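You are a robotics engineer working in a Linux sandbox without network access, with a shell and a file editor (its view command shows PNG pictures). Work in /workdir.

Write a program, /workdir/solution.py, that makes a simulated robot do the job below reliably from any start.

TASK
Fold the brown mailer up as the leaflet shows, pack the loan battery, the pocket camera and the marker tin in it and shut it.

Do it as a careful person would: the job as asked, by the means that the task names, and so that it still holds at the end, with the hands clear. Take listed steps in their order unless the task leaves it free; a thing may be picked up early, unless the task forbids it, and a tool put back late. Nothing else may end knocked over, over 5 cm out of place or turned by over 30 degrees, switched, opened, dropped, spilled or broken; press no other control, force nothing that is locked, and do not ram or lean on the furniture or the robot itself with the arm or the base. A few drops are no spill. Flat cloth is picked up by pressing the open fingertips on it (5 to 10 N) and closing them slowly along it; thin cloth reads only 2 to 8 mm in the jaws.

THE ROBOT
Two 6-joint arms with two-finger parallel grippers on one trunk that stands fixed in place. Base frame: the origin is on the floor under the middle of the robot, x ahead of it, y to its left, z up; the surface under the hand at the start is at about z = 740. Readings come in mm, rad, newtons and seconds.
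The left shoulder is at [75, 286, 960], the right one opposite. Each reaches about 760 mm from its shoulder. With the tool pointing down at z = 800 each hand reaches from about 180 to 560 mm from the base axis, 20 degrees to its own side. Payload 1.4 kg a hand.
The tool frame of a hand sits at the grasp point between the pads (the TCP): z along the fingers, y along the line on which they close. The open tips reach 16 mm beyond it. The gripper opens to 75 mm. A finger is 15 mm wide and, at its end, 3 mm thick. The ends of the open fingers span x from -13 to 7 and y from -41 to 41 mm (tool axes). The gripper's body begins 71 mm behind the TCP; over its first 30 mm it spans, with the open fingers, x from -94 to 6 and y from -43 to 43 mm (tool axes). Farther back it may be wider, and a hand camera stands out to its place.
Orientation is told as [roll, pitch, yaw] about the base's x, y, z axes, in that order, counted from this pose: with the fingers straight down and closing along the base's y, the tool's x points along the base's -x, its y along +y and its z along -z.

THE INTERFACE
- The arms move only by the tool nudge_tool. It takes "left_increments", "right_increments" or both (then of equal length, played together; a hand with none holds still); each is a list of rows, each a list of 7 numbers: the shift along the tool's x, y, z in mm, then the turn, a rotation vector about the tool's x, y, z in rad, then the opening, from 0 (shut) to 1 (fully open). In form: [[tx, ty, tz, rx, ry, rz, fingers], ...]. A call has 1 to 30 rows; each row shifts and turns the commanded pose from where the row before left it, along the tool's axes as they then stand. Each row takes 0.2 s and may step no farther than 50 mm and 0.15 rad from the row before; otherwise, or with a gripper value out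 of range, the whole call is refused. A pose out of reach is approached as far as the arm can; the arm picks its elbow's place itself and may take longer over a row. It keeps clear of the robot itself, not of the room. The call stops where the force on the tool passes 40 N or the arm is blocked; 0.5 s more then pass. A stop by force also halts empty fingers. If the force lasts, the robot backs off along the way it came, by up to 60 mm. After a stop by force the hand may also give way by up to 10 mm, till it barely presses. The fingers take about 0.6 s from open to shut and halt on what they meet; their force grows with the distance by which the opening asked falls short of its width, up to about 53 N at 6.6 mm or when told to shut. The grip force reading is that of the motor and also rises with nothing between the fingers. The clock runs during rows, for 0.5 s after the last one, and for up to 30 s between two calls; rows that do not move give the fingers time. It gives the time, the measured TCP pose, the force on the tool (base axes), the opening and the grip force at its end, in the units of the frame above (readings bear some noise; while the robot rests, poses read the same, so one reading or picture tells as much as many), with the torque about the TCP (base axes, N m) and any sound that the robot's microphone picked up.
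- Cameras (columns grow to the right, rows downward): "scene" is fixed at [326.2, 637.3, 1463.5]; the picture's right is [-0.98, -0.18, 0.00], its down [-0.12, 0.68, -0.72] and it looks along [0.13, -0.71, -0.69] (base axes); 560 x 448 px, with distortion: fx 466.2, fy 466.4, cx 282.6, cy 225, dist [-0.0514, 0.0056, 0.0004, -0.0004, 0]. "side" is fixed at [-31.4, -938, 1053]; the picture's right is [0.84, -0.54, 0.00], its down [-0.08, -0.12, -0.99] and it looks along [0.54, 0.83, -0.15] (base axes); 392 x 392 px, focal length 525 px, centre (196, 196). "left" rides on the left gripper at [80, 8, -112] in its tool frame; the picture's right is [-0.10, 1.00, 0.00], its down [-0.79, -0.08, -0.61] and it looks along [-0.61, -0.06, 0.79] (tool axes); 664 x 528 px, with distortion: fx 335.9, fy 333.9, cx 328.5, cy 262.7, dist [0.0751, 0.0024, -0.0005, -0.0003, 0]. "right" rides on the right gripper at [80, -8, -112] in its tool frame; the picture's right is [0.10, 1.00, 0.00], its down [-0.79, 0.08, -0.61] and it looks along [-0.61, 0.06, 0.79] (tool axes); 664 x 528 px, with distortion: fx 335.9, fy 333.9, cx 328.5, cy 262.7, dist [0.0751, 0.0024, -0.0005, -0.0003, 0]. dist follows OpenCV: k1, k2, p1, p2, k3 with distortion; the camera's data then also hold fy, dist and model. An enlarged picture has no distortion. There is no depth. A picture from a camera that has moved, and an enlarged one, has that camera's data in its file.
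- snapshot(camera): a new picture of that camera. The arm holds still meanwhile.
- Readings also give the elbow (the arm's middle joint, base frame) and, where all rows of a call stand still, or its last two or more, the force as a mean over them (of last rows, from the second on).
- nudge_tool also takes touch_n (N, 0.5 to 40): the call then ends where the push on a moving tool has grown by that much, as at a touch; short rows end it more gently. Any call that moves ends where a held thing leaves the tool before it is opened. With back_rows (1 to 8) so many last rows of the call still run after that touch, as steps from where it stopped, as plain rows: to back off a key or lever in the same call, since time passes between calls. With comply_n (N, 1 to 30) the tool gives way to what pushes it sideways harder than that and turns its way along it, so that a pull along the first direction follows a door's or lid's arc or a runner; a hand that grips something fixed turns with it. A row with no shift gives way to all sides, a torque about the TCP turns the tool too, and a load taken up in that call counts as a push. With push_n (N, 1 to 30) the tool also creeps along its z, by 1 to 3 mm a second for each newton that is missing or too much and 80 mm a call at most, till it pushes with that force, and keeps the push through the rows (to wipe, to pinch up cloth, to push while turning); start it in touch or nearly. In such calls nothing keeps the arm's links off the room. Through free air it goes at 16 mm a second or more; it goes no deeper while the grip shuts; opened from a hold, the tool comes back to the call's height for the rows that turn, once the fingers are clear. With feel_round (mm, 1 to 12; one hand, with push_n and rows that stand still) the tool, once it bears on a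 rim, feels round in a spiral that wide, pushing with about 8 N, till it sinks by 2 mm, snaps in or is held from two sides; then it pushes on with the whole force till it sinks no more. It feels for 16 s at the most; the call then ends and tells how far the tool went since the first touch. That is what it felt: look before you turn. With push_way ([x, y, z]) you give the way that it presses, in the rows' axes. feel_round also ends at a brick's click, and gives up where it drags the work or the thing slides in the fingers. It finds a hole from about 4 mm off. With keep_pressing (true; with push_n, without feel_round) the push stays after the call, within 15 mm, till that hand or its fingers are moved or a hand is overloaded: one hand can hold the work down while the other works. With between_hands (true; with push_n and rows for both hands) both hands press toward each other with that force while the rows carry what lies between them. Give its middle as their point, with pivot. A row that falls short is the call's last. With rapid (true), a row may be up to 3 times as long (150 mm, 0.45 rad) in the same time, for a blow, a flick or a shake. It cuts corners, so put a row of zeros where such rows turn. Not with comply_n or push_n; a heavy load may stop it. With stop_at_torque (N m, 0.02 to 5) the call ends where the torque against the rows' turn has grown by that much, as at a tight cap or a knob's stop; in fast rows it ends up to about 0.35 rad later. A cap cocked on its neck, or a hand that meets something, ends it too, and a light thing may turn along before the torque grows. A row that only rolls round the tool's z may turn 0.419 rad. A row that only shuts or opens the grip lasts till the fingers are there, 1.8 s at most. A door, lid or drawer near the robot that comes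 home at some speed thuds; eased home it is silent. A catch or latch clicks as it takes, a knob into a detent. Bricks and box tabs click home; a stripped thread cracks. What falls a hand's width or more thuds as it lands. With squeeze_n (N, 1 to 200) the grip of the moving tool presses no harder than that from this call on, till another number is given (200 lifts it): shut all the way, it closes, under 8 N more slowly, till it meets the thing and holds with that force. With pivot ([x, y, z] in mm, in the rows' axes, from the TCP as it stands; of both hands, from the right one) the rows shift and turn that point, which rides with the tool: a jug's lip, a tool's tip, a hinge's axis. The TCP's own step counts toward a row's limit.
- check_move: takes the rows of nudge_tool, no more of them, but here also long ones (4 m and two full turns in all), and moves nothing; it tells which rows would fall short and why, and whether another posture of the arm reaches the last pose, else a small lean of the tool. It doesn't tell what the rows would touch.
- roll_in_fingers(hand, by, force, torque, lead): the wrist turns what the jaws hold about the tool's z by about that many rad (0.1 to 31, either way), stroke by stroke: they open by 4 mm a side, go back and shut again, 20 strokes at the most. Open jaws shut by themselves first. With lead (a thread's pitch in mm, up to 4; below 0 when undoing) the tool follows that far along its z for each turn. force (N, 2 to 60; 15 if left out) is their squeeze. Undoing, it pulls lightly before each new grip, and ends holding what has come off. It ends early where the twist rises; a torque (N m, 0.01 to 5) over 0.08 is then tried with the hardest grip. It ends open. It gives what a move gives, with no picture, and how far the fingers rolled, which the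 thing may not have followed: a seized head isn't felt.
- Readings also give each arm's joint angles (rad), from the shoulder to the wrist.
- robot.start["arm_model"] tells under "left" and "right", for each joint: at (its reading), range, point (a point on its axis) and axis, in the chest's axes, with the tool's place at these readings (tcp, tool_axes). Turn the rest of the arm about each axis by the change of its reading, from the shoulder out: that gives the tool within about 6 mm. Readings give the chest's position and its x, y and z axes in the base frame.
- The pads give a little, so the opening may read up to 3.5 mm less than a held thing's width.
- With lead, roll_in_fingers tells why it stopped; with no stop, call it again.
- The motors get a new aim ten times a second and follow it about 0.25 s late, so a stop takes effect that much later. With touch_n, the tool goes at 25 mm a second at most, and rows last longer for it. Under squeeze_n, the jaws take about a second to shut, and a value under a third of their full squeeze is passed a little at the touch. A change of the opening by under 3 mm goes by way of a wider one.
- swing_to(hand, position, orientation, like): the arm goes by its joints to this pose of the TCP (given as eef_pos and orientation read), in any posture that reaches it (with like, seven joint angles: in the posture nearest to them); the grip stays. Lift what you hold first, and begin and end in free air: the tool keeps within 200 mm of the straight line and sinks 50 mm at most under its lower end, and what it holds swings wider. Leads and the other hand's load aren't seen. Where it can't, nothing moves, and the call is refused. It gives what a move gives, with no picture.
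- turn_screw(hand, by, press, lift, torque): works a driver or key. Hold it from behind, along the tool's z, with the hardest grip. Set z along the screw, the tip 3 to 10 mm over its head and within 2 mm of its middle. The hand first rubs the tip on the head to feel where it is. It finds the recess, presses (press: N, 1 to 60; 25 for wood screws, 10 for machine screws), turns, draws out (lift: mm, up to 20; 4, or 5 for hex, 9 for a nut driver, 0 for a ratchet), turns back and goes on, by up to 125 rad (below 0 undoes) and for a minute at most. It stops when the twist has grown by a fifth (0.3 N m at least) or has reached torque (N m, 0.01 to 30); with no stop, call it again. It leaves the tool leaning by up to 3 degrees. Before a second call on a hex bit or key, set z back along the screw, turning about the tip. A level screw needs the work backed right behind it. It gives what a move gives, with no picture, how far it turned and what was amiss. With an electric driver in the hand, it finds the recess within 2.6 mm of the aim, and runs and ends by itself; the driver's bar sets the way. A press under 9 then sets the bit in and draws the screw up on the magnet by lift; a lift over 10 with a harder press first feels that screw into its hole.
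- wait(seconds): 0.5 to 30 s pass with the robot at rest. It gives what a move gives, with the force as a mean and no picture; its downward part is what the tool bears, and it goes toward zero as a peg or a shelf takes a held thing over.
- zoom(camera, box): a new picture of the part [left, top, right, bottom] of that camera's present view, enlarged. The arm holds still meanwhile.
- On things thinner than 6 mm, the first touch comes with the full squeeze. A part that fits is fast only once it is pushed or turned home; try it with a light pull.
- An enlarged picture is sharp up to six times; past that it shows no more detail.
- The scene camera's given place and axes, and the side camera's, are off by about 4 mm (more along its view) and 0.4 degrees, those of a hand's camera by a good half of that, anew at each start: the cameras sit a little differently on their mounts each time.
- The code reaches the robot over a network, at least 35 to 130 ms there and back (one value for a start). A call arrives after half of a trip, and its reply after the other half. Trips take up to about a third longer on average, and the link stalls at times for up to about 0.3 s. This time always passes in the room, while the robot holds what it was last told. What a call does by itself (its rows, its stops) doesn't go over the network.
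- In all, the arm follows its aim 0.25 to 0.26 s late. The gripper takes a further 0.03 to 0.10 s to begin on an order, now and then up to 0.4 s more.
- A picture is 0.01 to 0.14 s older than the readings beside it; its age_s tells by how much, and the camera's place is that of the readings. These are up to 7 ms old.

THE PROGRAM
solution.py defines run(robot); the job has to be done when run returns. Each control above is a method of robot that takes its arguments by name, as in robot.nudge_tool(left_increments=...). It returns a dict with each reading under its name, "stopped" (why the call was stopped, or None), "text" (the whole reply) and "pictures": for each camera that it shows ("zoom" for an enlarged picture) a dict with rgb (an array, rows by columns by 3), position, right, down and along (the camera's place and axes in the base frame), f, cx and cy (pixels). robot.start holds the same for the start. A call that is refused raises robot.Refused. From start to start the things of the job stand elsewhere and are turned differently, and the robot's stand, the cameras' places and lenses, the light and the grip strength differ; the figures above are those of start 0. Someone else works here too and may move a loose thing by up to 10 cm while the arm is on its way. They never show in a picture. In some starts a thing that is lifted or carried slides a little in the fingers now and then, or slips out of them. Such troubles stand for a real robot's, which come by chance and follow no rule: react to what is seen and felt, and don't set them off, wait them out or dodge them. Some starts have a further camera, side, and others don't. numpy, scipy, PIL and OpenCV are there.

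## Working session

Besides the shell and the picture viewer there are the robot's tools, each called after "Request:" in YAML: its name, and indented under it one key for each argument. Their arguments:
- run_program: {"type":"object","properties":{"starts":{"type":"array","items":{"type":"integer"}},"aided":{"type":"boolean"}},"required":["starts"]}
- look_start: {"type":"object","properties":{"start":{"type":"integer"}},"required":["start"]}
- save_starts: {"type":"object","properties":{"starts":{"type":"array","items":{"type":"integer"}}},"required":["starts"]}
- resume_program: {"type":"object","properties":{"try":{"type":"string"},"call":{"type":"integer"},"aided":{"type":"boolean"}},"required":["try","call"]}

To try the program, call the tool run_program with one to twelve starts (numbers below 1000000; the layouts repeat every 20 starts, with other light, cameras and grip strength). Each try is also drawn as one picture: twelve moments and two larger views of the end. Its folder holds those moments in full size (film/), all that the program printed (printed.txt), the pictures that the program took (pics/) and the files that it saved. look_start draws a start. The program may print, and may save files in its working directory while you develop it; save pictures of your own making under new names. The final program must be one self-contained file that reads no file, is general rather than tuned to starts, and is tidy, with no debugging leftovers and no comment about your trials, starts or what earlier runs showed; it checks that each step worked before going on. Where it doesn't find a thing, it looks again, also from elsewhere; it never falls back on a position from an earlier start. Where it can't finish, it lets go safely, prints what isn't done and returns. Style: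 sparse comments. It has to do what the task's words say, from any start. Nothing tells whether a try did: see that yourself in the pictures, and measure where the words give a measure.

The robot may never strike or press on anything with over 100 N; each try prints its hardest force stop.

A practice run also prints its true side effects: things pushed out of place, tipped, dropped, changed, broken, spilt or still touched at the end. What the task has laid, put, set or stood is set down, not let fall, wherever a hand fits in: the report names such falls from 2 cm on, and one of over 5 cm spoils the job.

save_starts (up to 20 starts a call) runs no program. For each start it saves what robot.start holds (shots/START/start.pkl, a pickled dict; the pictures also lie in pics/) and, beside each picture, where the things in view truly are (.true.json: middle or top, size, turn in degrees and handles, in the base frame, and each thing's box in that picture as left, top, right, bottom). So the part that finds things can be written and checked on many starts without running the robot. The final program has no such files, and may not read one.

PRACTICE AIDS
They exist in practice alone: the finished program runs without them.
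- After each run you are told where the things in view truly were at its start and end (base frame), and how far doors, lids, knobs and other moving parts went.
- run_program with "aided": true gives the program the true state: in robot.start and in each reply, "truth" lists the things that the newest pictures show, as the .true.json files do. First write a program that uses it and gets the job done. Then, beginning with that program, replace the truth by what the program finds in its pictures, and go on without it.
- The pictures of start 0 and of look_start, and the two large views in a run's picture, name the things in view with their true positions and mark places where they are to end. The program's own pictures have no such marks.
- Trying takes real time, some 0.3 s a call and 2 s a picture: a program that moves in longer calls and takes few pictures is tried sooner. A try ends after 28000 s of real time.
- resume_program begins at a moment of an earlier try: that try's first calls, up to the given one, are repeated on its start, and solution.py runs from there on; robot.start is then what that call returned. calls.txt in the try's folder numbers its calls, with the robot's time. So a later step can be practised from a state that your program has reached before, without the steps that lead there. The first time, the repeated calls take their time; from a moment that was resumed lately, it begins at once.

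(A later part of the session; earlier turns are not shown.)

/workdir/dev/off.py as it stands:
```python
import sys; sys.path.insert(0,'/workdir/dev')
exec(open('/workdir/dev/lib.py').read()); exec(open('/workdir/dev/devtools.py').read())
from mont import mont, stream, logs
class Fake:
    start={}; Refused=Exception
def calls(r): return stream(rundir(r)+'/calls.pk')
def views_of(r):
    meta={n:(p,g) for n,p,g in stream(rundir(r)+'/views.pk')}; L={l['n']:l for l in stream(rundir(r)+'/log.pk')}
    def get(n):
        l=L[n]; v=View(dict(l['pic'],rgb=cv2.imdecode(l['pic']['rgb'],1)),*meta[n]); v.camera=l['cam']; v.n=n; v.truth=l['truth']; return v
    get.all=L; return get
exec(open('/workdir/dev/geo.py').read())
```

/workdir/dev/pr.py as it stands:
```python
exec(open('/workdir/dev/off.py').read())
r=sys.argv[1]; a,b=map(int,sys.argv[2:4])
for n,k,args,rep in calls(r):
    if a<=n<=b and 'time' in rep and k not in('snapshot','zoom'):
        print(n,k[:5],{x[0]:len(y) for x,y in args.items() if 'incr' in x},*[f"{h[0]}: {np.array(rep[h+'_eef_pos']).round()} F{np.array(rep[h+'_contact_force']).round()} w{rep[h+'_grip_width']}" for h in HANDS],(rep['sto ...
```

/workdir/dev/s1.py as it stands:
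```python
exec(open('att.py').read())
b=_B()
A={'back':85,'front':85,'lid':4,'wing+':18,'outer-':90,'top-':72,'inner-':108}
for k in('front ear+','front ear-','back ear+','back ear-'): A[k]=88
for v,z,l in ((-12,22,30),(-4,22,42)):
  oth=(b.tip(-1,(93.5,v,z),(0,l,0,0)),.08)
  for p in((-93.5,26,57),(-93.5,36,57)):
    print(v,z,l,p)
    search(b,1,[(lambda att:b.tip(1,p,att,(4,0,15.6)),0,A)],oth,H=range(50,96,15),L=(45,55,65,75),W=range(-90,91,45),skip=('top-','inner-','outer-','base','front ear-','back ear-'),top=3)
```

Request:
run_program:
  starts: [7,2,4,18]
  aided: true

```text
start 7: the program ran to its end; ended at 300 s after 172 calls; force stops 0; side effects: none; picture: runs/056_start7/film.png
truly, at the start (base frame, mm): brown mailer middle [395.0, -2.0, 741.0], turned -111.0 degrees; loan battery middle [515.0, 233.0, 753.0], turned 94.0 degrees; brown mailer inside top [398.0, -3.0, 742.0], turned -111.0 degrees; pocket camera middle [550.0, -244.0, 754.0], turned 24.0 degrees; marker tin middle [474.0, -214.0, 752.0], turned -76.0 degrees; marker block middle [359.0, -495.0, 752.0], turned 82.0 degrees; brown mailer front wall middle [323.0, 26.0, 741.0], turned to 0.0 degrees (shut 90.0, open 0.0); brown mailer left front ear middle [366.0, 133.0, 741.0], turned to -0.0 degrees (shut 90.0, open 0.0); marker block middle [359.0, -595.0, 752.0], turned 6.0 degrees; brown mailer right front ear middle [283.0, -82.0, 741.0], turned to -0.0 degrees (shut 90.0, open 0.0); marker block middle [414.0, -395.0, 752.0], turned 96.0 degrees; brown mailer left outer wall middle [439.0, 112.0, 741.0], turned to -0.0 degrees (shut 90.0, open 0.0); brown mailer left wall top middle [449.0, 138.0, 741.0], turned to -0.0 degrees (shut 90.0, open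 0.0); brown mailer left inner wall middle [459.0, 164.0, 741.0], turned to 0.0 degrees (shut 90.0, open 0.0); marker block middle [359.0, -695.0, 752.0], turned -6.0 degrees; brown mailer right outer wall middle [350.0, -115.0, 741.0], turned to -0.0 degrees (shut 90.0, open 0.0)
truly, at the end (base frame, mm): brown mailer middle [356.0, -107.0, 770.0], turned -39.0 degrees; loan battery middle [477.0, 315.0, 753.0], turned -148.0 degrees; brown mailer inside top [358.0, -104.0, 769.0], turned -39.0 degrees; pocket camera middle [550.0, -244.0, 754.0], turned 24.0 degrees; marker tin middle [617.0, -157.0, 752.0], turned -82.0 degrees; brown mailer right inner wall middle [496.0, -214.0, 780.0], turned to 2.6 degrees (shut 90.0, open 0.0); brown mailer right wall top middle [472.0, -202.0, 771.0], turned to 20.3 degrees (shut 90.0, open 0.0); marker block middle [574.0, -395.0, 752.0], turned -85.0 degrees; brown mailer right outer wall middle [450.0, -185.0, 771.0], turned to 0.4 degrees (shut 90.0, open 0.0); brown mailer right front ear middle [406.0, -228.0, 814.0], turned to 1.1 degrees (shut 90.0, open 0.0); marker block middle [494.0, -395.0, 752.0], turned -174.0 degrees; brown mailer right back ear middle [487.0, -130.0, 741.0], turned to 0.1 degrees (shut 90.0, open 0.0); brown mailer right lid wing middle [530.0, -63.0, 741.0], turned to 0.1 degrees (shut 90.0, open 0.0); marker block middle [414.0, -395.0, 752.0], turned 96.0 degrees; brown mailer left lid wing middle [366.0, 73.0, 742.0], turned to 3.4 degrees (shut 90.0, open 0.0); brown mailer left inner wall middle [218.0, 6.0, 771.0], turned to -0.3 degrees (shut 90.0, open 0.0)
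truly, parts that move: brown mailer front wall turns from 90 (shut) to 0 (open) degrees: 0 at the start, 0 to 12.2 on the way, 1 at the end; brown mailer left front ear turns from 90 (shut) to 0 (open) degrees: -0 at the start, -0 to 1.1 on the way, 1 at the end; brown mailer right front ear turns from 90 (shut) to 0 (open) degrees: -0 at the start, -0 to 1.9 on the way, 1.1 at the end; brown mailer left outer wall turns from 90 (shut) to 0 (open) degrees: -0 at the start, -8.8 to 0.4 on the way, 0.3 at the end; brown mailer left wall top turns from 90 (shut) to 0 (open) degrees: -0 at the start, -1 to -0 on the way, -0.5 at the end; brown mailer left inner wall turns from 90 (shut) to 0 (open) degrees: 0 at the start, -0.3 to 0.1 on the way, -0.3 at the end; brown mailer right outer wall turns from 90 (shut) to 0 (open) degrees: -0 at the start, -0 to 8.8 on the way, 0.4 at the end; brown mailer right inner wall turns from 90 (shut) to 0 (open) degrees: 0 at the start, 0 to 15.1 on the way, 2.6 at the end
FAILED Mishap the arm does not get there     self.bring(s, T, 1.0, 0, 130)  File "solution.py", line 930, in bring    ~~~~~~~~~~^^^^^^    raise Mishap('the arm does not get there')
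END t 300.3 calls 172 cpu 8

start 2: the program ran to its end; ended at 404 s after 232 calls; force stops 0; side effects: none; picture: runs/056_start2/film.png
truly, at the start (base frame, mm): brown mailer middle [498.0, -50.0, 741.0], turned -63.0 degrees; loan battery middle [514.0, 283.0, 753.0], turned -126.0 degrees; brown mailer inside top [501.0, -49.0, 742.0], turned -63.0 degrees; pocket camera middle [618.0, -209.0, 756.0], turned -141.0 degrees; marker tin middle [427.0, -236.0, 752.0], turned -57.0 degrees; brown mailer left inner wall middle [416.0, 108.0, 741.0], turned to -0.0 degrees (shut 90.0, open 0.0); brown mailer left front ear middle [378.0, 18.0, 741.0], turned to -0.0 degrees (shut 90.0, open 0.0); brown mailer left wall top middle [429.0, 83.0, 741.0], turned to -0.0 degrees (shut 90.0, open 0.0); brown mailer right front ear middle [484.0, -188.0, 741.0], turned to -0.0 degrees (shut 90.0, open 0.0); brown mailer front wall middle [430.0, -85.0, 741.0], turned to -0.0 degrees (shut 90.0, open 0.0); brown mailer left outer wall middle [442.0, 58.0, 741.0], turned to -0.0 degrees (shut 90.0, open 0.0); brown mailer left back ear middle [512.0, 87.0, 741.0], turned to 0.0 degrees (shut 90.0, open 0.0); brown mailer right outer wall middle [554.0, -159.0, 741.0], turned to -0.0 degrees (shut 90.0, open 0.0); brown mailer right wall top middle [566.0, -184.0, 741.0], turned to -0.0 degrees (shut 90.0, open 0.0); brown mailer right inner wall middle [579.0, -209.0, 741.0], turned to -0.0 degrees (shut 90.0, open 0.0); marker block middle [514.0, -395.0, 752.0], turned 96.0 degrees
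truly, at the end (base frame, mm): brown mailer middle [466.0, -22.0, 742.0], turned -120.0 degrees; loan battery middle [514.0, 283.0, 753.0], turned -126.0 degrees; brown mailer inside top [470.0, -24.0, 743.0], turned -120.0 degrees; pocket camera middle [604.0, -254.0, 754.0], turned 123.0 degrees; marker tin middle [650.0, -170.0, 752.0], turned -45.0 degrees; brown mailer right inner wall middle [377.0, -173.0, 752.0], turned to 1.2 degrees (shut 90.0, open 0.0); brown mailer right wall top middle [390.0, -151.0, 742.0], turned to 20.5 degrees (shut 90.0, open 0.0); brown mailer right outer wall middle [405.0, -127.0, 741.0], turned to 0.6 degrees (shut 90.0, open 0.0); brown mailer front wall middle [400.0, 17.0, 745.0], turned to 5.5 degrees (shut 90.0, open 0.0); brown mailer left front ear middle [460.0, 116.0, 746.0], turned to 1.2 degrees (shut 90.0, open 0.0); brown mailer right back ear middle [473.0, -159.0, 744.0], turned to 0.3 degrees (shut 90.0, open 0.0); brown mailer right front ear middle [343.0, -83.0, 744.0], turned to 0.6 degrees (shut 90.0, open 0.0); brown mailer left outer wall middle [528.0, 84.0, 742.0], turned to -2.8 degrees (shut 90.0, open 0.0); brown mailer right lid wing middle [545.0, -191.0, 756.0], turned to -0.0 degrees (shut 90.0, open 0.0); brown mailer left wall top middle [542.0, 108.0, 741.0], turned to 1.2 degrees (shut 90.0, open 0.0); brown mailer back wall middle [532.0, -61.0, 746.0], turned to 8.4 degrees (shut 90.0, open 0.0)
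truly, parts that move: brown mailer left inner wall turns from 90 (shut) to 0 (open) degrees: -0 at the start, -8.1 to 1.3 on the way, 1.2 at the end; brown mailer left front ear turns from 90 (shut) to 0 (open) degrees: -0 at the start, -0 to 1.3 on the way, 1.2 at the end; brown mailer left wall top turns from 90 (shut) to 0 (open) degrees: -0 at the start, -8.8 to 1.5 on the way, 1.2 at the end; brown mailer right front ear turns from 90 (shut) to 0 (open) degrees: -0 at the start, -0 to 2.5 on the way, 0.6 at the end; brown mailer front wall turns from 90 (shut) to 0 (open) degrees: -0 at the start, -0 to 20.5 on the way, 5.5 at the end; brown mailer left outer wall turns from 90 (shut) to 0 (open) degrees: -0 at the start, -20.5 to -0 on the way, -2.8 at the end; brown mailer left back ear turns from 90 (shut) to 0 (open) degrees: 0 at the start, -4.3 to 1.3 on the way, -0.1 at the end; brown mailer right outer wall turns from 90 (shut) to 0 (open) degrees: -0 at the start, -0.5 to 10.8 on the way, 0.6 at the end
FAILED Unfinished could not start the front and back creases   File "solution.py", line 1727, in fold_back    ~~~~~~~~~~~~^^^^^^^^^^^^^^^^^^^^^^^^^^^^^^^^^^^^^^^^^^^^^^^^^^^^^^^^^^^^^^^^^^^^^^^^^^^^^^^^^^^^^^^^^^^^^^^^^^^^^^^^^^^^^^^^^^^                 ^^^^^^^^^^^^^^^^^^^^^^^^^^^^^^^^^^^^^^^^^^^^^^^^^^^^^^^^^^^^^^^^^^^^^^^^^^^^^^    raise Unfinished('could not ' + what)
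END t 403.3 calls 232 cpu 11

start 4: the program ran to its end; ended at 174 s after 104 calls; force stops 0; side effects: none; picture: runs/056_start4/film.png
truly, at the start (base frame, mm): brown mailer middle [379.0, 39.0, 741.0], turned 132.0 degrees; loan battery middle [504.0, 325.0, 753.0], turned -26.0 degrees; brown mailer inside top [376.0, 36.0, 742.0], turned 132.0 degrees; pocket camera middle [469.0, -196.0, 754.0], turned -169.0 degrees; marker tin middle [398.0, -228.0, 752.0], turned 127.0 degrees; brown mailer left lid wing middle [336.0, -144.0, 741.0], turned to 0.0 degrees (shut 90.0, open 0.0); brown mailer lid middle [266.0, -63.0, 741.0], turned to -0.0 degrees (shut 90.0, open 0.0); brown mailer tuck flap middle [212.0, -112.0, 741.0], turned to -0.0 degrees (shut 90.0, open 0.0); brown mailer right wall top middle [278.0, 151.0, 741.0], turned to -0.0 degrees (shut 90.0, open 0.0); brown mailer right outer wall middle [297.0, 130.0, 741.0], turned to -0.0 degrees (shut 90.0, open 0.0); brown mailer right inner wall middle [260.0, 171.0, 741.0], turned to -0.0 degrees (shut 90.0, open 0.0); brown mailer left back ear middle [400.0, -97.0, 741.0], turned to 0.0 degrees (shut 90.0, open 0.0); brown mailer right front ear middle [358.0, 175.0, 741.0], turned to -0.0 degrees (shut 90.0, open 0.0); brown mailer right back ear middle [246.0, 74.0, 741.0], turned to 0.0 degrees (shut 90.0, open 0.0); brown mailer back wall middle [322.0, -13.0, 741.0], turned to -0.0 degrees (shut 90.0, open 0.0); brown mailer left outer wall middle [461.0, -52.0, 741.0], turned to -0.0 degrees (shut 90.0, open 0.0)
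truly, at the end (base frame, mm): brown mailer middle [279.0, -11.0, 741.0], turned -130.0 degrees; loan battery middle [504.0, 325.0, 753.0], turned -26.0 degrees; brown mailer inside top [282.0, -13.0, 742.0], turned -130.0 degrees; pocket camera middle [500.0, -264.0, 754.0], turned -85.0 degrees; marker tin middle [397.0, -245.0, 752.0], turned 114.0 degrees; brown mailer left front ear middle [296.0, 126.0, 741.0], turned to -0.0 degrees (shut 90.0, open 0.0); brown mailer left outer wall middle [358.0, 82.0, 741.0], turned to 0.0 degrees (shut 90.0, open 0.0); brown mailer left wall top middle [376.0, 104.0, 741.0], turned to 0.0 degrees (shut 90.0, open 0.0); brown mailer front wall middle [221.0, 39.0, 741.0], turned to 0.0 degrees (shut 90.0, open 0.0); brown mailer left inner wall middle [394.0, 125.0, 741.0], turned to 0.0 degrees (shut 90.0, open 0.0); brown mailer left back ear middle [411.0, 29.0, 741.0], turned to 0.2 degrees (shut 90.0, open 0.0); brown mailer left lid wing middle [466.0, -29.0, 741.0], turned to 0.1 degrees (shut 90.0, open 0.0); brown mailer lid middle [396.0, -109.0, 741.0], turned to 0.1 degrees (shut 90.0, open 0.0); brown mailer back wall middle [338.0, -60.0, 741.0], turned to -0.0 degrees (shut 90.0, open 0.0); brown mailer tuck flap middle [452.0, -156.0, 741.0], turned to -0.3 degrees (shut 90.0, open 0.0); brown mailer right front ear middle [147.0, -50.0, 741.0], turned to 0.1 degrees (shut 90.0, open 0.0)
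truly, parts that move: brown mailer left lid wing turns from 90 (shut) to 0 (open) degrees: 0 at the start, 0 to 0.1 on the way, 0.1 at the end; brown mailer lid turns from 90 (shut) to 0 (open) degrees: -0 at the start, -0 to 0.1 on the way, 0.1 at the end; brown mailer tuck flap turns from 90 (shut) to 0 (open) degrees: -0 at the start, -0.3 to 0.2 on the way, -0.3 at the end; brown mailer right wall top turns from 90 (shut) to 0 (open) degrees: -0 at the start, -0.2 to -0 on the way, -0.2 at the end; brown mailer right outer wall turns from 90 (shut) to 0 (open) degrees: -0 at the start, -0.9 to -0 on the way, -0.9 at the end; brown mailer right inner wall turns from 90 (shut) to 0 (open) degrees: -0 at the start, -0.1 to -0 on the way, -0.1 at the end; brown mailer left back ear turns from 90 (shut) to 0 (open) degrees: 0 at the start, 0 to 0.2 on the way, 0.2 at the end; brown mailer right front ear turns from 90 (shut) to 0 (open) degrees: -0 at the start, -0 to 0.1 on the way, 0.1 at the end
FAILED Mishap stopped in row 8 (left hand): the arm was blocked (arm near the other arm); the commanded pose is now the measured one     self.bring(s, T, 1.0, 0, 130)  File "solution.py", line 932, in bring    ~~~~~~~~^^^^^^^^^^^^^^^^^^^^^^^^^^^^^^^^^^^^^^^^^^^^^^^^^^^^^^^^^^^^^^^^^^^^^^^^^^^^^^^^^^^^^^^^^^^^^^^^^^^^^    raise Mishap(self.reply['stopped'])
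END t 174.0 calls 104 cpu 6

start 18: the program ran to its end; ended at 327 s after 177 calls; force stops 0; side effects: kit box is still touched; picture: runs/056_start18/film.png
truly, at the start (base frame, mm): brown mailer middle [419.0, 41.0, 741.0], turned -118.0 degrees; loan battery middle [584.0, 137.0, 753.0], turned -79.0 degrees; brown mailer inside top [423.0, 39.0, 742.0], turned -118.0 degrees; pocket camera middle [566.0, -274.0, 754.0], turned -150.0 degrees; marker tin middle [361.0, -289.0, 752.0], turned -14.0 degrees; brown mailer front wall middle [351.0, 77.0, 741.0], turned to 0.0 degrees (shut 90.0, open 0.0); brown mailer right inner wall middle [336.0, -116.0, 741.0], turned to 0.0 degrees (shut 90.0, open 0.0); brown mailer left front ear middle [407.0, 178.0, 741.0], turned to -0.0 degrees (shut 90.0, open 0.0); brown mailer right wall top middle [349.0, -92.0, 741.0], turned to -0.0 degrees (shut 90.0, open 0.0); brown mailer right front ear middle [298.0, -25.0, 741.0], turned to -0.0 degrees (shut 90.0, open 0.0); brown mailer right outer wall middle [362.0, -67.0, 741.0], turned to -0.0 degrees (shut 90.0, open 0.0); brown mailer right back ear middle [432.0, -96.0, 741.0], turned to 0.0 degrees (shut 90.0, open 0.0); brown mailer left outer wall middle [476.0, 149.0, 741.0], turned to -0.0 degrees (shut 90.0, open 0.0); brown mailer left wall top middle [490.0, 174.0, 741.0], turned to 0.0 degrees (shut 90.0, open 0.0); brown mailer right lid wing middle [506.0, -125.0, 741.0], turned to 0.0 degrees (shut 90.0, open 0.0); brown mailer left inner wall middle [503.0, 198.0, 741.0], turned to 0.0 degrees (shut 90.0, open 0.0)
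truly, at the end (base frame, mm): brown mailer middle [392.0, -20.0, 741.0], turned -91.0 degrees; loan battery middle [622.0, 148.0, 753.0], turned -15.0 degrees; brown mailer inside top [396.0, -20.0, 742.0], turned -91.0 degrees; pocket camera middle [501.0, -353.0, 754.0], turned -97.0 degrees; marker tin middle [361.0, -289.0, 752.0], turned -14.0 degrees; brown mailer back wall middle [469.0, -21.0, 741.0], turned to 0.0 degrees (shut 90.0, open 0.0); brown mailer front wall middle [315.0, -19.0, 741.0], turned to 0.0 degrees (shut 90.0, open 0.0); brown mailer right outer wall middle [390.0, -142.0, 741.0], turned to 0.0 degrees (shut 90.0, open 0.0); brown mailer right back ear middle [465.0, -137.0, 741.0], turned to 0.1 degrees (shut 90.0, open 0.0); brown mailer lid middle [545.0, -23.0, 741.0], turned to -0.0 degrees (shut 90.0, open 0.0); brown mailer right wall top middle [389.0, -170.0, 741.0], turned to -0.1 degrees (shut 90.0, open 0.0); brown mailer right front ear middle [315.0, -134.0, 741.0], turned to 0.1 degrees (shut 90.0, open 0.0); brown mailer left outer wall middle [394.0, 102.0, 741.0], turned to 0.5 degrees (shut 90.0, open 0.0); brown mailer left back ear middle [469.0, 94.0, 741.0], turned to 0.0 degrees (shut 90.0, open 0.0); brown mailer right lid wing middle [545.0, -129.0, 741.0], turned to 0.1 degrees (shut 90.0, open 0.0); brown mailer right inner wall middle [389.0, -198.0, 741.0], turned to 0.0 degrees (shut 90.0, open 0.0)
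truly, parts that move: brown mailer front wall turns from 90 (shut) to 0 (open) degrees: 0 at the start, 0 to 0 on the way, 0 at the end; brown mailer right inner wall turns from 90 (shut) to 0 (open) degrees: 0 at the start, 0 to 0.1 on the way, 0 at the end; brown mailer left front ear turns from 90 (shut) to 0 (open) degrees: -0 at the start, -0 to -0 on the way, 0 at the end; brown mailer right wall top turns from 90 (shut) to 0 (open) degrees: -0 at the start, -0.1 to -0 on the way, -0.1 at the end; brown mailer right front ear turns from 90 (shut) to 0 (open) degrees: -0 at the start, -0 to 0.1 on the way, 0.1 at the end; brown mailer right outer wall turns from 90 (shut) to 0 (open) degrees: -0 at the start, -0 to 0.1 on the way, 0 at the end; brown mailer right back ear turns from 90 (shut) to 0 (open) degrees: 0 at the start, 0 to 0.1 on the way, 0.1 at the end; brown mailer left outer wall turns from 90 (shut) to 0 (open) degrees: -0 at the start, -0 to 0.8 on the way, 0.5 at the end
FAILED Unfinished could not lift a side flap     lift_flap(bench, -s, (10, 22), (85, 50, -90))  File "solution.py", line 1482, in lift_flap    ~~~~~~~~~~~~^^^^^^^^^^^^^^^^^^^^^^^^^^^^^^^^^^^^^^^^^^^^^^^^^^^^^^^^^^^^^^^^^^^^^^^^^^^^^^^^^^^^^    raise Unfinished('could not ' + what)
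END t 327.2 calls 177 cpu 8
```

```bash
cd /workdir/runs; for s in 7 2 18; do echo "== $s"; grep -v "FOUND\|MISSED\|support" 056_start$s/notes.txt | cut -c1-200; done
```

```text
== 7
   34 misfit 12 [0.3 0.4 0.5 0.5 0.6 0.6 0.6 0.7 0.7 0.8 0.8 1. ]
   35 scene [-0.3 -0.2  0.5  0.6  0.6 -0.9]
   35 off [ 8.2 -2.7  0.   0.   0.   0.9]
   48 table 248.0 -290.0 332.5 -1 [398.    5.3]
   54 drag (array([-178. ,    0. ,    1.6]), array([178. ,   0. ,   1.6])) 1.0 1.0 [[-10.7   2.3   0.3]
 [ 17.    4.4   0.4]]
  60 SEE  | moved -3,3,-1 | err 0.4,-2.2,-0.2  0.1s t=85 
   64 hover battery 0.91 [ 2.1 -0.1 -0. ]
   67 width battery 39.7
   68 width battery 39.7
   69 put battery [-3.7  0.1 -0.6]
   80 hover tin 1.0 [ 0.3 -0.6  0. ]
   83 width tin 44.6
   84 width tin 44.6
   85 put tin [-4.   0.1 -2.5]
   102 misfit 16 [0.3 0.4 0.5 0.5 0.5 0.5 0.6 0.6 0.7 0.7 0.7 0.8 0.9 0.9 0.9 1. ]
   103 scene [-0.3 -0.1  0.6  0.6  0.6 -1.1]
   103 off [ 8.9 -0.9  0.   0.   0.   0.7]
  108 SEE  | moved 0,-0,0 | err 0.2,-0.2,-0.5  0.1s t=172 
CK prepared 108 t 171.8
   109 prepared:   | -0,0,1 tilt 0
   109 STEP start the front and back creases
   109 STEP lift a side flap
   112 hold -1 [ 0.4 -0.3 -2.7]
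  120 SEE  | moved -0,0,1 | err 0.5,0.6,-1.2  0.1s t=197 
   120 STEP lift a side flap
  128 SEE  | moved -0,-1,1 | err 0.3,0.5,-1.2  0.1s t=215 
   133 pinched 1.0:  o+=3 t+=31 i+=10 | 1,-0,0 tilt 0
   137 lifted:  i+=7 | 3,15,-2 tilt 21
   141 propped:  B=2 o+=1 t+=21 i+=3 o-=-2 w-=3 | 4,15,-1 tilt 16
   144 hold 1 [ 2.4  0.9 -0.1]
   147 front over:  F=3 o-=-0 | 12,-1,29 tilt 77
   152 hold 1 [-1.1  2.8 -0.4]
   154 back over:  B=77 lid=5 | 8,52,33 tilt 0
   163 searched 25 215
  163 SEE F=1 B=35 | moved 114,-31,54 | err -23.6,45.9,-110.1 F:+45 B:+22 t+:-13 w-:+17 1.2s t=283 TRACKBAD
   163 STEP start the front and back creases
   164 settle right False 134.0
While trying to start the front and back creases: stopped in row 6 (right hand): the arm was blocked; the commanded pose is now the measured one
   168 settle right True 71.5
   169 settle right False 61.4
   170 settle right False 62.1
   171 settle right False 65.7
FAILED Mishap the arm does not get there     self.bring(s, T, 1.0, 0, 130)  File "solution.py", line 930, in bring    ~~~~~~~~~~^^^^^^    raise Mishap('the arm does not get there')
END t 300.3 calls 172 cpu 8
== 2
   34 misfit 12 [0.3 0.3 0.4 0.5 0.5 0.6 0.6 0.6 0.8 0.9 0.9 1.2]
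   35 scene [ 2.5 -1.1  2.6  0.2 -0.2 -0.1]
   35 off [ 0.2 -5.3  0.   0.   0.   0.5]
   48 table 343.0 -295.0 325.0 -1 [431.    3.8]
   52 hover camera 0.98 [ 0.6 -1.1  1.7]
   55 width camera 53.7
   56 width camera 53.7
   57 put camera [-3.9 -1.4 -4.6]
   66 hover tin 1.0 [ 0.9 -0.3  0. ]
   69 width tin 44.8
   70 width tin 44.8
   71 put tin [-3.8 -2.7 -2. ]
   83 drag (array([-178. ,    0. ,    1.6]), array([178. ,   0. ,   1.6])) 1.0 1.0 [[ 4.   9.9 -1.3]
 [-6.3  2.4  0.5]]
  89 SEE  | moved -3,-1,-0 | err -1.0,1.4,-0.7  0.1s t=139 
   107 misfit 18 [0.3 0.3 0.4 0.4 0.5 0.5 0.5 0.6 0.6 0.7 0.7 0.7 0.8 0.9 0.9 0.9 1.1 1.1]
   108 scene [ 4.2  0.6  3.7  0.1 -0.1 -0.3]
   108 off [ 0.2 -0.6  0.   0.   0.   0.2]
  113 SEE  | moved -0,-0,0 | err 0.0,-0.3,-0.2  0.1s t=182 
CK prepared 113 t 181.6
   114 prepared:   | -0,0,0 tilt 0
   114 STEP start the front and back creases
   114 STEP lift a side flap
   117 hold -1 [ 0.6 -0.  -3.7]
  125 SEE  | moved -0,0,0 | err -1.3,1.0,-0.2  0.1s t=207 
   125 STEP lift a side flap
  133 SEE  | moved 1,-1,0 | err -1.3,1.2,-0.2  0.1s t=225 
   138 pinched 1.2:  o+=6 t+=30 i+=8 | 1,-1,0 tilt 0
   142 lifted:  i+=6 | 3,11,-2 tilt 21
   146 propped:  fe+=2 o+=1 t+=21 i+=1 o-=-2 w-=2 | 6,9,-3 tilt 13
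   149 hold 1 [1.9 4.6 0.3]
   152 front over:  F=20 B=25 w-=7 | 12,-35,-7 tilt 66
   157 hold 1 [ 2.7 -0.  -1.9]
   159 back over:  F=6 B=8 o-=0 w-=1 | 44,5,-24 tilt 0
   168 searched 6 264
  168 SEE t+=19 o-=-2 | moved 44,5,-24 | err -23.4,-15.8,25.6 F:+4 B:+60 1.0s t=295 TRACKBAD
   168 STEP start the front and back creases
   173 pinched 1.1:  fe+=1 t+=33 i+=9 | -10,4,-1 tilt 1
   174 settle left False 8.3
   175 settle left False 6.0
   SHORT 176 left hand out of reach, approached as far as the arm can: row 1 (row 1: the arm can't take that pose from this posture; short by 7.0 mm and 0.035 rad)
   176 settle left True 6.3
   180 lifted:  F=7 o+=5 t+=30 i+=5 o-=-5 | -3,19,-2 tilt 22
   184 propped:  o+=1 t+=21 i+=1 o-=-2 | -8,16,-5 tilt 1
   187 hold 1 [ 4.5  2.2 -0.8]
   SHORT 189 left hand out of reach, approached as far as the arm can: row 2 (row 2: joint 3 at its end (1 is at the shoulder); short by 7.0 mm and 0.0 rad)
   190 front over:  F=3 o-=0 | -9,17,-5 tilt 3
   SHORT 192 left hand out of reach, approached as far as the arm can: row 1 (row 1: the arm can't take that pose from this posture; short by 13.0 mm and 0.017 rad)
   195 hold 1 [ 4.   2.2 -1.2]
   SHORT 196 left hand out of reach, approached as far as the arm can: row 6 (row 6: the arm can't take that pose from this posture; short by 3.0 mm and 0.0 rad)
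   197 back over:  F=5 | -9,17,-5 tilt 0
   SHORT 203 left hand out of reach, approached as far as the arm can: row 2 (row 2: joint 4 at its end (1 is at the shoulder); short by 23.0 mm and 0.035 rad)
   203 settle left True 17.4
   204 settle left False 18.0
   205 settle left False 15.7
   206 settle left False 16.7
   SHORT 208 left hand out of reach, approached as far as the arm can: row 1 (row 1: joint 4 at its end (1 is at the shoulder); short by 8.0 mm and 0.035 rad)
   208 settle left True 138.7
   209 settle left False 11.9
  213 SEE o-=-2 | moved -9,17,-5 | err 0.8,1.4,0.2 F:+7 o-:+3 0.2s t=373 TRACKBAD
   213 STEP start the front and back creases
   218 pinched 1.3:  t+=33 i+=10 | -12,3,-1 tilt 1
   219 settle left False 32.7
   220 settle left False 29.8
   221 settle left False 32.1
   222 settle left False 28.5
While trying to start the front and back creases: the arm does not get there
   SHORT 227 left hand out of reach, approached as far as the arm can: row 3 (row 3: joint 4 at its end (1 is at the shoulder); short by 12.0 mm and 0.052 rad)
   227 settle left True 176.9
   228 settle left False 15.9
  232 SEE t+=20 i+=1 | moved -16,2,-1 | err 2.1,1.9,-0.2 F:+7 fe-:+3 o-:+3 0.3s t=403 
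FAILED Unfinished could not start the front and back creases   File "solution.py", line 1727, in fold_back    ~~~~~~~~~~~~^^^^^^^^^^^^^^^^^^^^^^^^^^^^^^^^^^^^^^^^^^^^^^^^^^^^^^^^^^^^^^^^^^^^^^^^^^^^^^
END t 403.3 calls 232 cpu 11
== 18
   34 misfit 12 [0.3 0.4 0.4 0.5 0.5 0.6 0.6 0.6 0.7 0.7 0.7 0.8]
   35 scene [ 0.3  0.4 -0.8 -0.3  0.1 -0.1]
   35 off [-3.2  0.7  0.   0.   0.   0. ]
   48 table 238.0 -395.0 227.5 1 [388. -15.]
   52 hover battery 0.97 [-0.6  0.4  0.1]
   55 width battery 39.7
   56 width battery 39.7
   57 put battery [-3.5 -0.8 -2.5]
   69 drag (array([-178. ,    0. ,    1.6]), array([178. ,   0. ,   1.6])) 1.0 1.0 [[-6.1 -4.9  0.3]
 [ 6.  -7.4 -0.5]]
  75 SEE  | moved 5,0,-0 | err 1.3,0.2,0.4  0.1s t=116 
   79 hover camera 0.94 [-0.2 -0.9 -3.3]
   82 width camera 35.4
   83 width camera 35.4
   84 put camera [-7.8  2.7 -3.3]
   103 misfit 16 [0.2 0.4 0.4 0.4 0.4 0.4 0.5 0.6 0.6 0.7 0.7 0.7 0.8 0.8 0.8 0.8]
   104 scene [-1.9 -0.7  2.9 -0.2  0.4  0.4]
   104 off [-4.2 -2.4  0.   0.   0.  -0.2]
  109 SEE  | moved 0,-0,0 | err -0.4,-0.1,0.3  0.1s t=176 
CK prepared 109 t 175.8
   110 prepared:   | 0,0,-0 tilt 0
   110 STEP start the front and back creases
   110 STEP lift a side flap
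   113 hold 1 [ 2.2  0.7 -4.6]
  121 SEE  | moved 1,0,-0 | err -0.7,-0.9,-0.3  0.1s t=200 
   121 STEP lift a side flap
  129 SEE  | moved 1,1,0 | err -1.6,-0.9,-0.1  0.1s t=218 
   129 STEP lift a side flap
  137 SEE  | moved 2,1,0 | err -1.1,-0.8,-0.1  0.1s t=237 
   137 STEP lift a side flap
  145 SEE  | moved 1,1,0 | err -0.5,-0.6,-0.2  0.1s t=255 
   145 STEP lift a side flap
  153 SEE  | moved 1,1,0 | err -1.6,-0.7,-0.1  0.1s t=273 
   153 STEP lift a side flap
  161 SEE  | moved 2,1,0 | err -1.1,-0.9,-0.3  0.1s t=291 
   161 STEP lift a side flap
  169 SEE  | moved 1,1,0 | err -0.8,-0.9,-0.3  0.1s t=309 
   169 STEP lift a side flap
  177 SEE  | moved 1,1,0 | err -0.8,-0.0,0.0  0.1s t=327 
FAILED Unfinished could not lift a side flap     lift_flap(bench, -s, (10, 22), (85, 50, -90))  File "solution.py", line 1482, in lift_flap    ~~~~~~~~~~~~^^^^^^^^^^^^^^^^^^^^^^^^^^^^^^^^^^^^^^^^^^^^^
END t 327.2 calls 177 cpu 8
```

```bash
cd /workdir/runs && grep -v "FOUND\|MISSED" 056_start4/notes.txt | cut -c1-220; grep -h "ITEMBAD\|MISSED" 056_start*/notes.txt | head -20
```

```text
   32 misfit 11 [0.3 0.4 0.4 0.4 0.5 0.6 0.6 0.8 0.9 0.9 1. ]
   33 scene [ 2.1 -2.1  2.5  0.1  0.1  1.4]
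   33 off [11.7 -1.   0.   0.   0.  -0.6]
   46 table 250.5 -302.5 322.5 -1 [400.5   2.5]
   50 hover camera 1.0 [ 1.8 -1.9 -1.6]
   53 width camera 35.9
   54 width camera 35.9
   55 put camera [-5.7 -0.6 -1.9]
   69 drag (array([-60. , -77. ,   1.6]), array([-105. ,  165. ,    1.6])) 0.6000000000000001 0.47619047619047616 [[   5.1    5.8   -0.2]
 [ -89.8 -105.5   -3.5]]
While trying to slide the mailer: stopped in row 1 (right hand): the arm was blocked (hand on something outside); the commanded pose is now the measured one
   73 settle right True 8.9
   76 settle left True 1.1
   81 support 30 351
   81 searched 165 46
  81 SEE  | moved 98,-25,-13 | err 1.2,-0.2,0.1  0.8s t=121 
   88 drag (array([-115. ,  -72. ,    1.6]), array([-105. ,  165. ,    1.6])) 0.6000000000000001 0.631578947368421 [[  4.8  -2.8   0.2]
 [-48.7 -57.4  -2.3]]
   94 support 195 37
  94 SEE  | moved 14,-19,-6 | err 2.0,2.3,1.3  0.1s t=150 
   102 drag (array([-115. ,  -72. ,    1.6]), array([ 50. , 222. ,   1.6])) 0.8500000000000001 0.8695652173913043 [[  1.9 -17.6   0.1]
 [-27.8 -19.8  -2.2]]
FAILED Mishap stopped in row 8 (left hand): the arm was blocked (arm near the other arm); the commanded pose is now the measured one     self.bring(s, T, 1.0, 0, 130)  File "solution.py", line 932, in bring    ~~~~~~~~^^
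END t 174.0 calls 104 cpu 6
   44 MISSED battery right [530.7 347.3]
   38 MISSED camera left [ 28.6 364.5]
   44 MISSED camera right [246.7 283.2]
   38 FOUND battery left [-6.  -1.3] 1 0.75 ITEMBAD
   38 MISSED camera left [ 97.6 375.6]
   36 MISSED battery left [437.5 247. ]
   44 MISSED battery right [627.3 339. ]
   38 FOUND camera left [-14.2   0. ] -176 0.89 ITEMBAD
   38 FOUND tin left [-10.3   1.6] 0 0.83 ITEMBAD
```

```bash
cd /workdir/dev && python3 mont.py 56s7:133,137,141,147,154 56s2:138,142,146,152,159 5 1900; python3 pr.py 56s7 140 155; python3 pr.py 56s2 146 155
```

```text
10
140 nudge {'r': 7} l: [546.  66. 778.] F[-0.  1. -0.] w0.0 r: [ 374. -210.  821.] F[-0. -1. -1.] w52.5 
142 nudge {'r': 16} l: [546.  66. 778.] F[-0.  0.  0.] w0.0 r: [317.   0. 766.] F[ 1. -1.  1.] w0.1 
143 nudge {'r': 2} l: [546.  66. 778.] F[-0.  1. -1.] w0.0 r: [317.   0. 752.] F[-1. -0.  2.] w0.1 
144 nudge {'r': 4} l: [546.  66. 778.] F[-1.  1. -0.] w0.0 r: [318.  -3. 750.] F[-1. -1. 14.] w0.1 
145 nudge {'l': 30} l: [409.  75. 940.] F[ 2. -0. -0.] w0.0 r: [314.  -1. 749.] F[-1. -1. 14.] w0.1 
146 nudge {'l': 3} l: [386.  76. 946.] F[1. 1. 0.] w0.0 r: [314.  -1. 749.] F[-1. -2. 16.] w0.1 
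148 wait {} l: [386.  76. 946.] F[ 1. -0. -0.] w0.0 r: [314.  -1. 749.] F[-1. -2. 16.] w0.1 
149 nudge {'l': 20} l: [549.  66. 780.] F[1. 1. 2.] w0.0 r: [314.  -1. 749.] F[-2. -1. 16.] w0.1 
150 nudge {'r': 11} l: [549.  66. 780.] F[ 0.  1. -0.] w0.0 r: [428.  -2. 776.] F[-1. -1.  3.] w0.1 
151 nudge {'r': 2} l: [549.  66. 780.] F[ 0.  1. -1.] w0.0 r: [430.  -1. 765.] F[-1.  0.  3.] w0.1 
152 nudge {'r': 4} l: [549.  66. 780.] F[ 0. -0. -0.] w0.0 r: [431.  -4. 754.] F[-2. -2. 15.] w0.1 
153 nudge {'l': 11} l: [490.  71. 835.] F[ 3.  0. -0.] w0.0 r: [431.  -4. 754.] F[-1. -1. 13.] w0.1 
155 wait {} l: [490.  71. 835.] F[2. 1. 0.] w0.0 r: [431.  -4. 754.] F[-2. -1. 14.] w0.1 
147 nudge {'r': 16} l: [579.  77. 781.] F[-1.  1.  0.] w0.0 r: [351.   9. 770.] F[-1.  0.  1.] w0.1 
148 nudge {'r': 2} l: [579.  76. 781.] F[-0. -0.  0.] w0.0 r: [353.  11. 757.] F[0. 1. 1.] w0.1 
149 nudge {'r': 4} l: [579.  76. 781.] F[-1.  0. -1.] w0.0 r: [355.   8. 754.] F[-0. -0. 13.] w0.1 
150 nudge {'l': 30} l: [446.  80. 935.] F[ 4.  0. -2.] w0.0 r: [346.   8. 754.] F[-3.  1. 12.] w0.1 
151 nudge {'l': 3} l: [429.  82. 938.] F[ 3.  2. -4.] w0.0 r: [344.   8. 754.] F[-4. -1. 15.] w0.1 
153 wait {} l: [429.  82. 938.] F[ 2.  1. -2.] w0.0 r: [341.   7. 751.] F[-3.  1. 12.] w0.1 
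154 nudge {'l': 20} l: [580.  78. 783.] F[0. 0. 1.] w0.0 r: [312. -28. 720.] F[-1.  2.  1.] w0.1 
155 nudge {'r': 11} l: [580.  77. 783.] F[-1.  1.  1.] w0.0 r: [465.   9. 775.] F[-0.  0. -0.] w0.1 
```

View /workdir/pics/m.png

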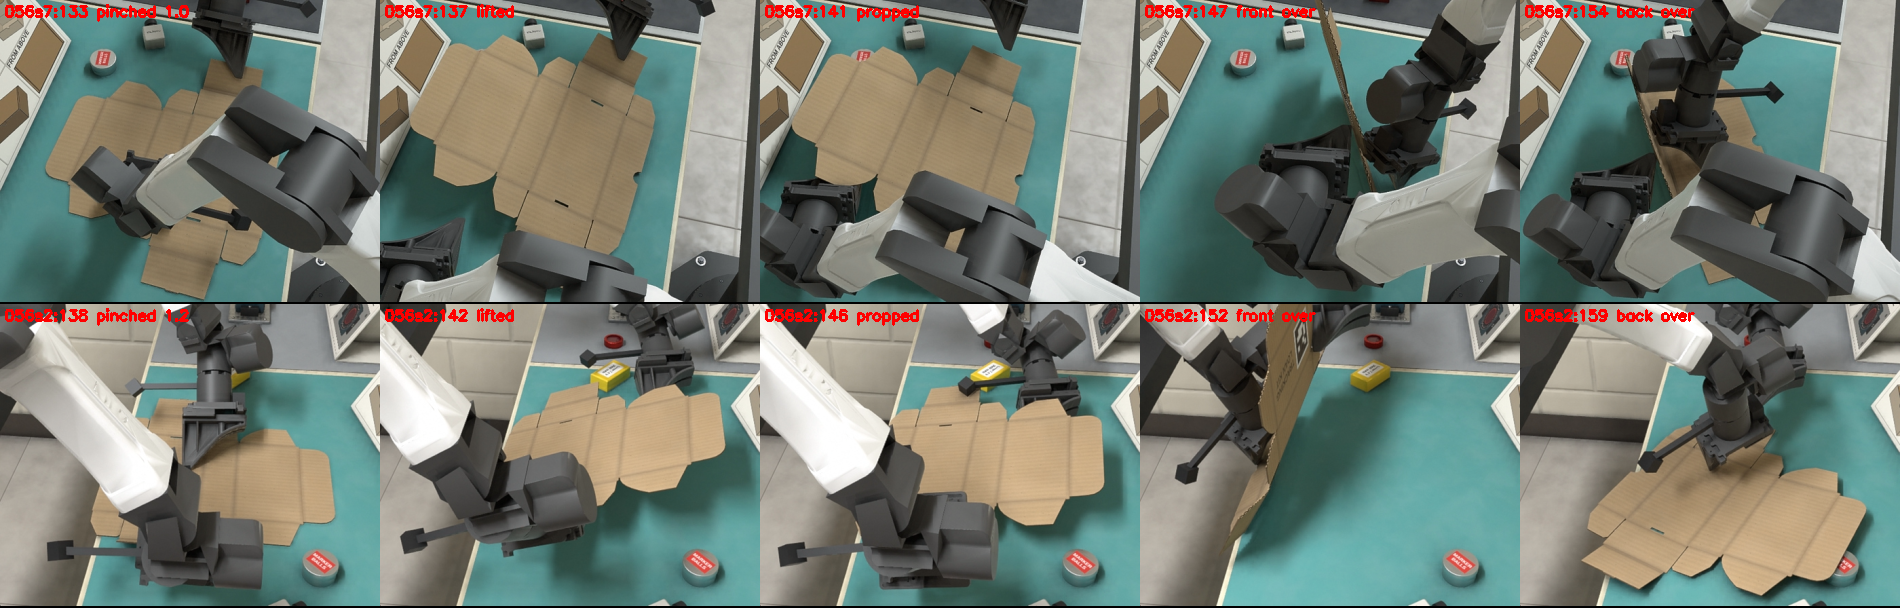

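```bash
cd /workdir/runs && grep -il "prop" 0[0-5]*/printed.txt | tail -5; for d in $(grep -il "prop" 0[0-5]*/printed.txt | tail -3); do echo $d; head -30 $d | cut -c1-170; done; cd ../dev; grep -n "def prop\|def front_first\|def catch" -A22 s1.py | cut -c1-220 | head -120
```

```text
024_start7/printed.txt
025_start7/printed.txt
026_start7/printed.txt
028_start7/printed.txt
037_start7/printed.txt
026_start7/printed.txt
 88 pinched 1.2:  front=1 outer-=5 top-=31 inner-=8 | -0,-0,0 tilt 0
 91 lifted:  outer-=5 top-=31 inner-=6 | -0,2,1 tilt 11
 95 propped:  wing+=2 front ear-=1 outer-=2 top-=21 inner-=1 | -3,4,2 tilt 4
CK propped 95 t 175.0
 98 held front:  front=4 back=2 front ear+=1 wing+=5 front ear-=1 | -5,4,2 tilt 4
 100 front 20:  front=17 back=5 front ear+=1 wing+=20 front ear-=1 | -4,-1,3 tilt 17
 102 front 52:  front=44 back=6 lid=2 front ear+=1 wing+=50 front ear-=1 | -4,-13,3 tilt 44
 105 front down:  front=14 front ear+=1 wing+=26 front ear-=1 | -4,0,3 tilt 14
 108 held base:  front=17 back=4 lid=1 front ear+=1 wing+=40 | -6,-1,4 tilt 0
CK held 108 t 199.7
 110 back 30:  front=17 front ear+=1 wing+=34 | 0,0,0 tilt 0
 112 back 75:  front=17 front ear+=1 wing+=34 front ear-=1 | 0,0,0 tilt 0
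CK back75 112 t 204.1
 116 held flap:  front=17 wing+=34 front ear-=1 top-=20 inner-=1 | 0,0,0 tilt 0
 118 back 155:  front=17 front ear+=1 front ear-=1 top-=20 inner-=1 | 0,0,0 tilt 0
 121 back rel:  front=17 wing+=34 front ear-=1 top-=20 inner-=1 | 0,0,0 tilt 0
 124 rest:  front=17 front ear+=1 front ear-=1 top-=20 inner-=1 | 0,0,0 tilt 0
CK backdone 124 t 235.7
028_start7/printed.txt
 88 pinched 1.2:  front=1 outer-=4 top-=32 inner-=8 | -0,-0,0 tilt 0
 91 lifted:  outer-=5 top-=30 inner-=6 | -2,12,2 tilt 22
 95 propped:  back=2 outer+=-2 wing+=3 front ear-=1 outer-=1 top-=21 inner-=1 | -3,10,1 tilt 15
CK propped 95 t 177.2
 98 held front:  front=12 back=4 front ear+=1 outer+=-2 wing+=9 front ear-=1 outer-=1 | -4,12,2 tilt 18
 100 front 50:  front=33 back=7 lid=2 front ear+=1 outer+=-1 wing+=34 front ear-=1 | -3,-11,2 tilt 43
 103 front down:  front=16 back=2 lid=2 front ear+=1 wing+=21 front ear-=1 | -4,1,2 tilt 16
 106 held base:  front=15 back=21 lid=6 front ear+=1 outer+=1 wing+=38 | -7,0,5 tilt 0
CK held 106 t 199.1
 108 back 70:  front=15 back=62 lid=7 front ear+=1 wing+=28 | 0,1,1 tilt 0
CK back75 108 t 201.5
 112 held flap:  front=15 back=36 lid=2 wing+=18 front ear-=1 outer-=1 top-=20 inner-=1 | -56,-50,-14 tilt 0
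 114 back 155:  back=140 lid=10 front ear+=1 back ear+=-3 wing+=18 front ear-=1 back ear-=-52 top-=20 wing-=-74 | -1,-8,-5 tilt 0
 117 back rel:  front=15 back=81 lid=1 wing+=18 front ear-=1 back ear-=-29 top-=20 inner-=1 wing-=-42 | -1,-8,-5 tilt 0
 120 rest:  front=15 back=81 lid=1 wing+=18 front ear-=1 back ear-=-29 top-=20 inner-=1 wing-=-42 | -1,-8,-5 tilt 0
CK backdone 120 t 235.8
037_start7/printed.txt
advanced to 189
 192 propped [-94.1 -23.4  21.4]:  front=81 back=81 lid=2 front ear+=87 back ear+=80 front ear-=90 back ear-=90 outer-=90 top-=64 inner-=116 | -10,8,2 tilt 0
 195 off:  front=81 back=81 lid=2 front ear+=87 front ear-=89 back ear-=89 outer-=88 top-=49 inner-=95 | -24,-6,-10 tilt 0
 198 press 0 [94.5  0.1 59.9]:  front=81 back=81 lid=2 front ear+=87 front ear-=89 back ear-=89 outer-=88 top-=49 inner-=95 | -25,-6,-10 tilt 0
 200 press 3 [ 98.5 -10.6  50.6]:  front=81 back=81 lid=2 front ear+=87 back ear+=79 front ear-=89 back ear-=89 outer-=88 top-=49 inner-=95 | -25,-6,-10 tilt 0
 202 press 7 [101.5 -26.9  38.6]:  front=81 back=81 lid=2 front ear+=87 back ear+=79 front ear-=89 back ear-=89 outer-=88 top-=49 inner-=95 | -25,-6,-10 tilt 0
 204 press 14 [108.5 -52.7  22.2]:  front=79 back=79 lid=2 front ear+=87 back ear+=79 front ear-=89 back ear-=89 outer-=88 top-=47 inner-=89 | -55,-14,-1 tilt 0
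 206 unpropped:  front=79 back=79 lid=2 front ear+=80 back ear+=79 front ear-=89 back ear-=89 outer-=88 top-=47 inner-=89 | -55,-14,-1 tilt 0
 208 free:  front=79 back=79 lid=2 front ear+=74 back ear+=79 front ear-=84 back ear-=84 outer-=51 top-=36 inner-=68 | -57,-4,-6 tilt 0
```

```bash
cd /workdir/runs && head -24 029_start7/printed.txt | cut -c1-170; head -16 030_start7/printed.txt | cut -c1-170; cd ../dev; cat s1.py | cut -c1-240 | head -90; python3 pr.py 56s18 110 121
```

```text
 110 back down:  front=15 back=29 front ear+=1 wing+=20 | 0,0,0 tilt 0
 114 held flap:  back=29 wing+=20 front ear-=1 top-=20 inner-=1 | 0,0,0 tilt 0
 116 back 165:  front=15 lid=29 front ear+=1 wing+=18 front ear-=1 back ear-=-7 top-=20 inner-=1 | 0,0,0 tilt 0
 119 back rel:  back=86 lid=13 back ear+=-1 wing+=18 front ear-=1 back ear-=-1 top-=20 inner-=1 | 0,0,0 tilt 0
CK backdone 120 t 237.1
 124 front touch:  front=12 back=86 front ear+=1 outer+=1 front ear-=1 back ear-=-1 top-=20 inner-=1 | 0,0,0 tilt 0
 126 front 50:  front=28 back=86 front ear+=1 outer+=1 front ear-=1 back ear-=-1 outer-=2 top-=20 inner-=1 | 0,4,2 tilt 2
 128 front 160:  front=10 back=86 front ear+=1 front ear-=1 back ear-=-1 top-=20 inner-=1 | -11,51,19 tilt 0
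 132 front rel:  front=15 back=86 lid=13 front ear+=1 front ear-=1 back ear-=-1 top-=20 inner-=1 | -11,51,19 tilt 0
CK walls 132 t 265.6
 134 later:  front=15 back=86 lid=13 front ear+=1 front ear-=1 back ear-=-1 top-=20 inner-=1 | 0,-0,0 tilt 0
 115 held:  front=15 back=31 front ear-=1 top-=20 inner-=1 | 0,1,1 tilt 0
 118 front 50:  front=27 back=31 front ear+=1 front ear-=1 top-=20 | 0,0,0 tilt 0
 120 front 158:  front=8 back=29 front ear+=1 front ear-=1 top-=20 | -2,23,9 tilt 0
 124 front rel:  front=15 back=29 front ear-=1 top-=20 inner-=1 | -2,23,10 tilt 0
CK front 124 t 242.4
 128 held flap:  front=15 back=29 front ear+=1 front ear-=1 top-=20 inner-=1 | 1,-0,0 tilt 0
 132 back over:  front=15 front ear+=1 back ear+=-2 front ear-=1 top-=20 inner-=1 | -2,11,4 tilt 0
 136 back rel:  back ear+=-1 wing+=18 front ear-=1 top-=20 inner-=1 | -2,11,4 tilt 0
CK walls 136 t 278.3
stopped: stopped in row 12 (right hand): the force on the tool passed its limit at 40 N (the readings are from after the stop); the commanded pose is now the measured one
stopped: stopped in row 6 (right hand): the force on the tool passed its limit at 40 N (the readings are from after the stop); the commanded pose is now the measured one
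 141 front ear over:  front=15 back=27 front ear+=13 front ear-=1 back ear-=1 outer-=1 top-=20 inner-=1 | -61,19,-1 tilt 1
 145 front ear done:  front=15 back=27 front ear+=3 front ear-=1 back ear-=1 outer-=1 top-=20 inner-=1 | -61,20,-1 tilt 0
stopped: stopped in row 6 (right hand): the arm was blocked (hand on something outside); the commanded pose is now the measured one
 150 back ear over:  front=15 back=27 back ear+=-1 front ear-=1 back ear-=1 top-=20 inner-=1 | -69,16,-3 tilt 0
stopped: stopped in row 4 (right hand): the arm was blocked (hand on something outside); the commanded pose is now the measured one
exec(open('att.py').read())
b=_B()
A={'back':85,'front':85,'lid':4,'wing+':18,'outer-':90,'top-':72,'inner-':108}
for k in('front ear+','front ear-','back ear+','back ear-'): A[k]=88
for v,z,l in ((-12,22,30),(-4,22,42)):
  oth=(b.tip(-1,(93.5,v,z),(0,l,0,0)),.08)
  for p in((-93.5,26,57),(-93.5,36,57)):
    print(v,z,l,p)
    search(b,1,[(lambda att:b.tip(1,p,att,(4,0,15.6)),0,A)],oth,H=range(50,96,15),L=(45,55,65,75),W=range(-90,91,45),skip=('top-','inner-','outer-','base','front ear-','back ear-'),top=3)
111 nudge {'r': 17} l: [326.  87. 933.] F[-1.  0. -0.] w74.8 r: [408. -37. 776.] F[-1.  0.  2.] w0.0 
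112 nudge {'r': 2} l: [326.  87. 933.] F[-0. -0.  0.] w74.8 r: [412. -36. 762.] F[-1. -1. -0.] w0.0 
113 nudge {'r': 4} l: [326.  87. 933.] F[0. 0. 0.] w74.8 r: [411. -38. 755.] F[ 0. -2. 13.] w0.0 
114 nudge {'l': 17} l: [413. 189. 768.] F[-0. -1.  1.] w0.0 r: [411. -38. 755.] F[-0.  0. 12.] w0.0 
115 nudge {'l': 2} l: [413. 189. 755.] F[-0. -0.  2.] w0.0 r: [411. -38. 755.] F[ 1.  1. 13.] w0.0 
116 nudge {'l': 3} l: [414. 182. 756.] F[-2.  5.  2.] w0.0 r: [411. -38. 755.] F[-0.  1. 14.] w0.0 
117 nudge {'l': 28} l: [419. 141. 813.] F[ 1. -1.  0.] w0.0 r: [411. -38. 755.] F[ 1.  0. 12.] w0.0 
118 nudge {'l': 7} l: [413. 199. 812.] F[-3.  1. -0.] w0.0 r: [411. -38. 755.] F[ 1. -0. 14.] w0.0 
119 nudge {'l': 15} l: [328.  89. 934.] F[-1.  0. -1.] w75.1 r: [411. -38. 755.] F[ 0.  0. 13.] w0.0 
```

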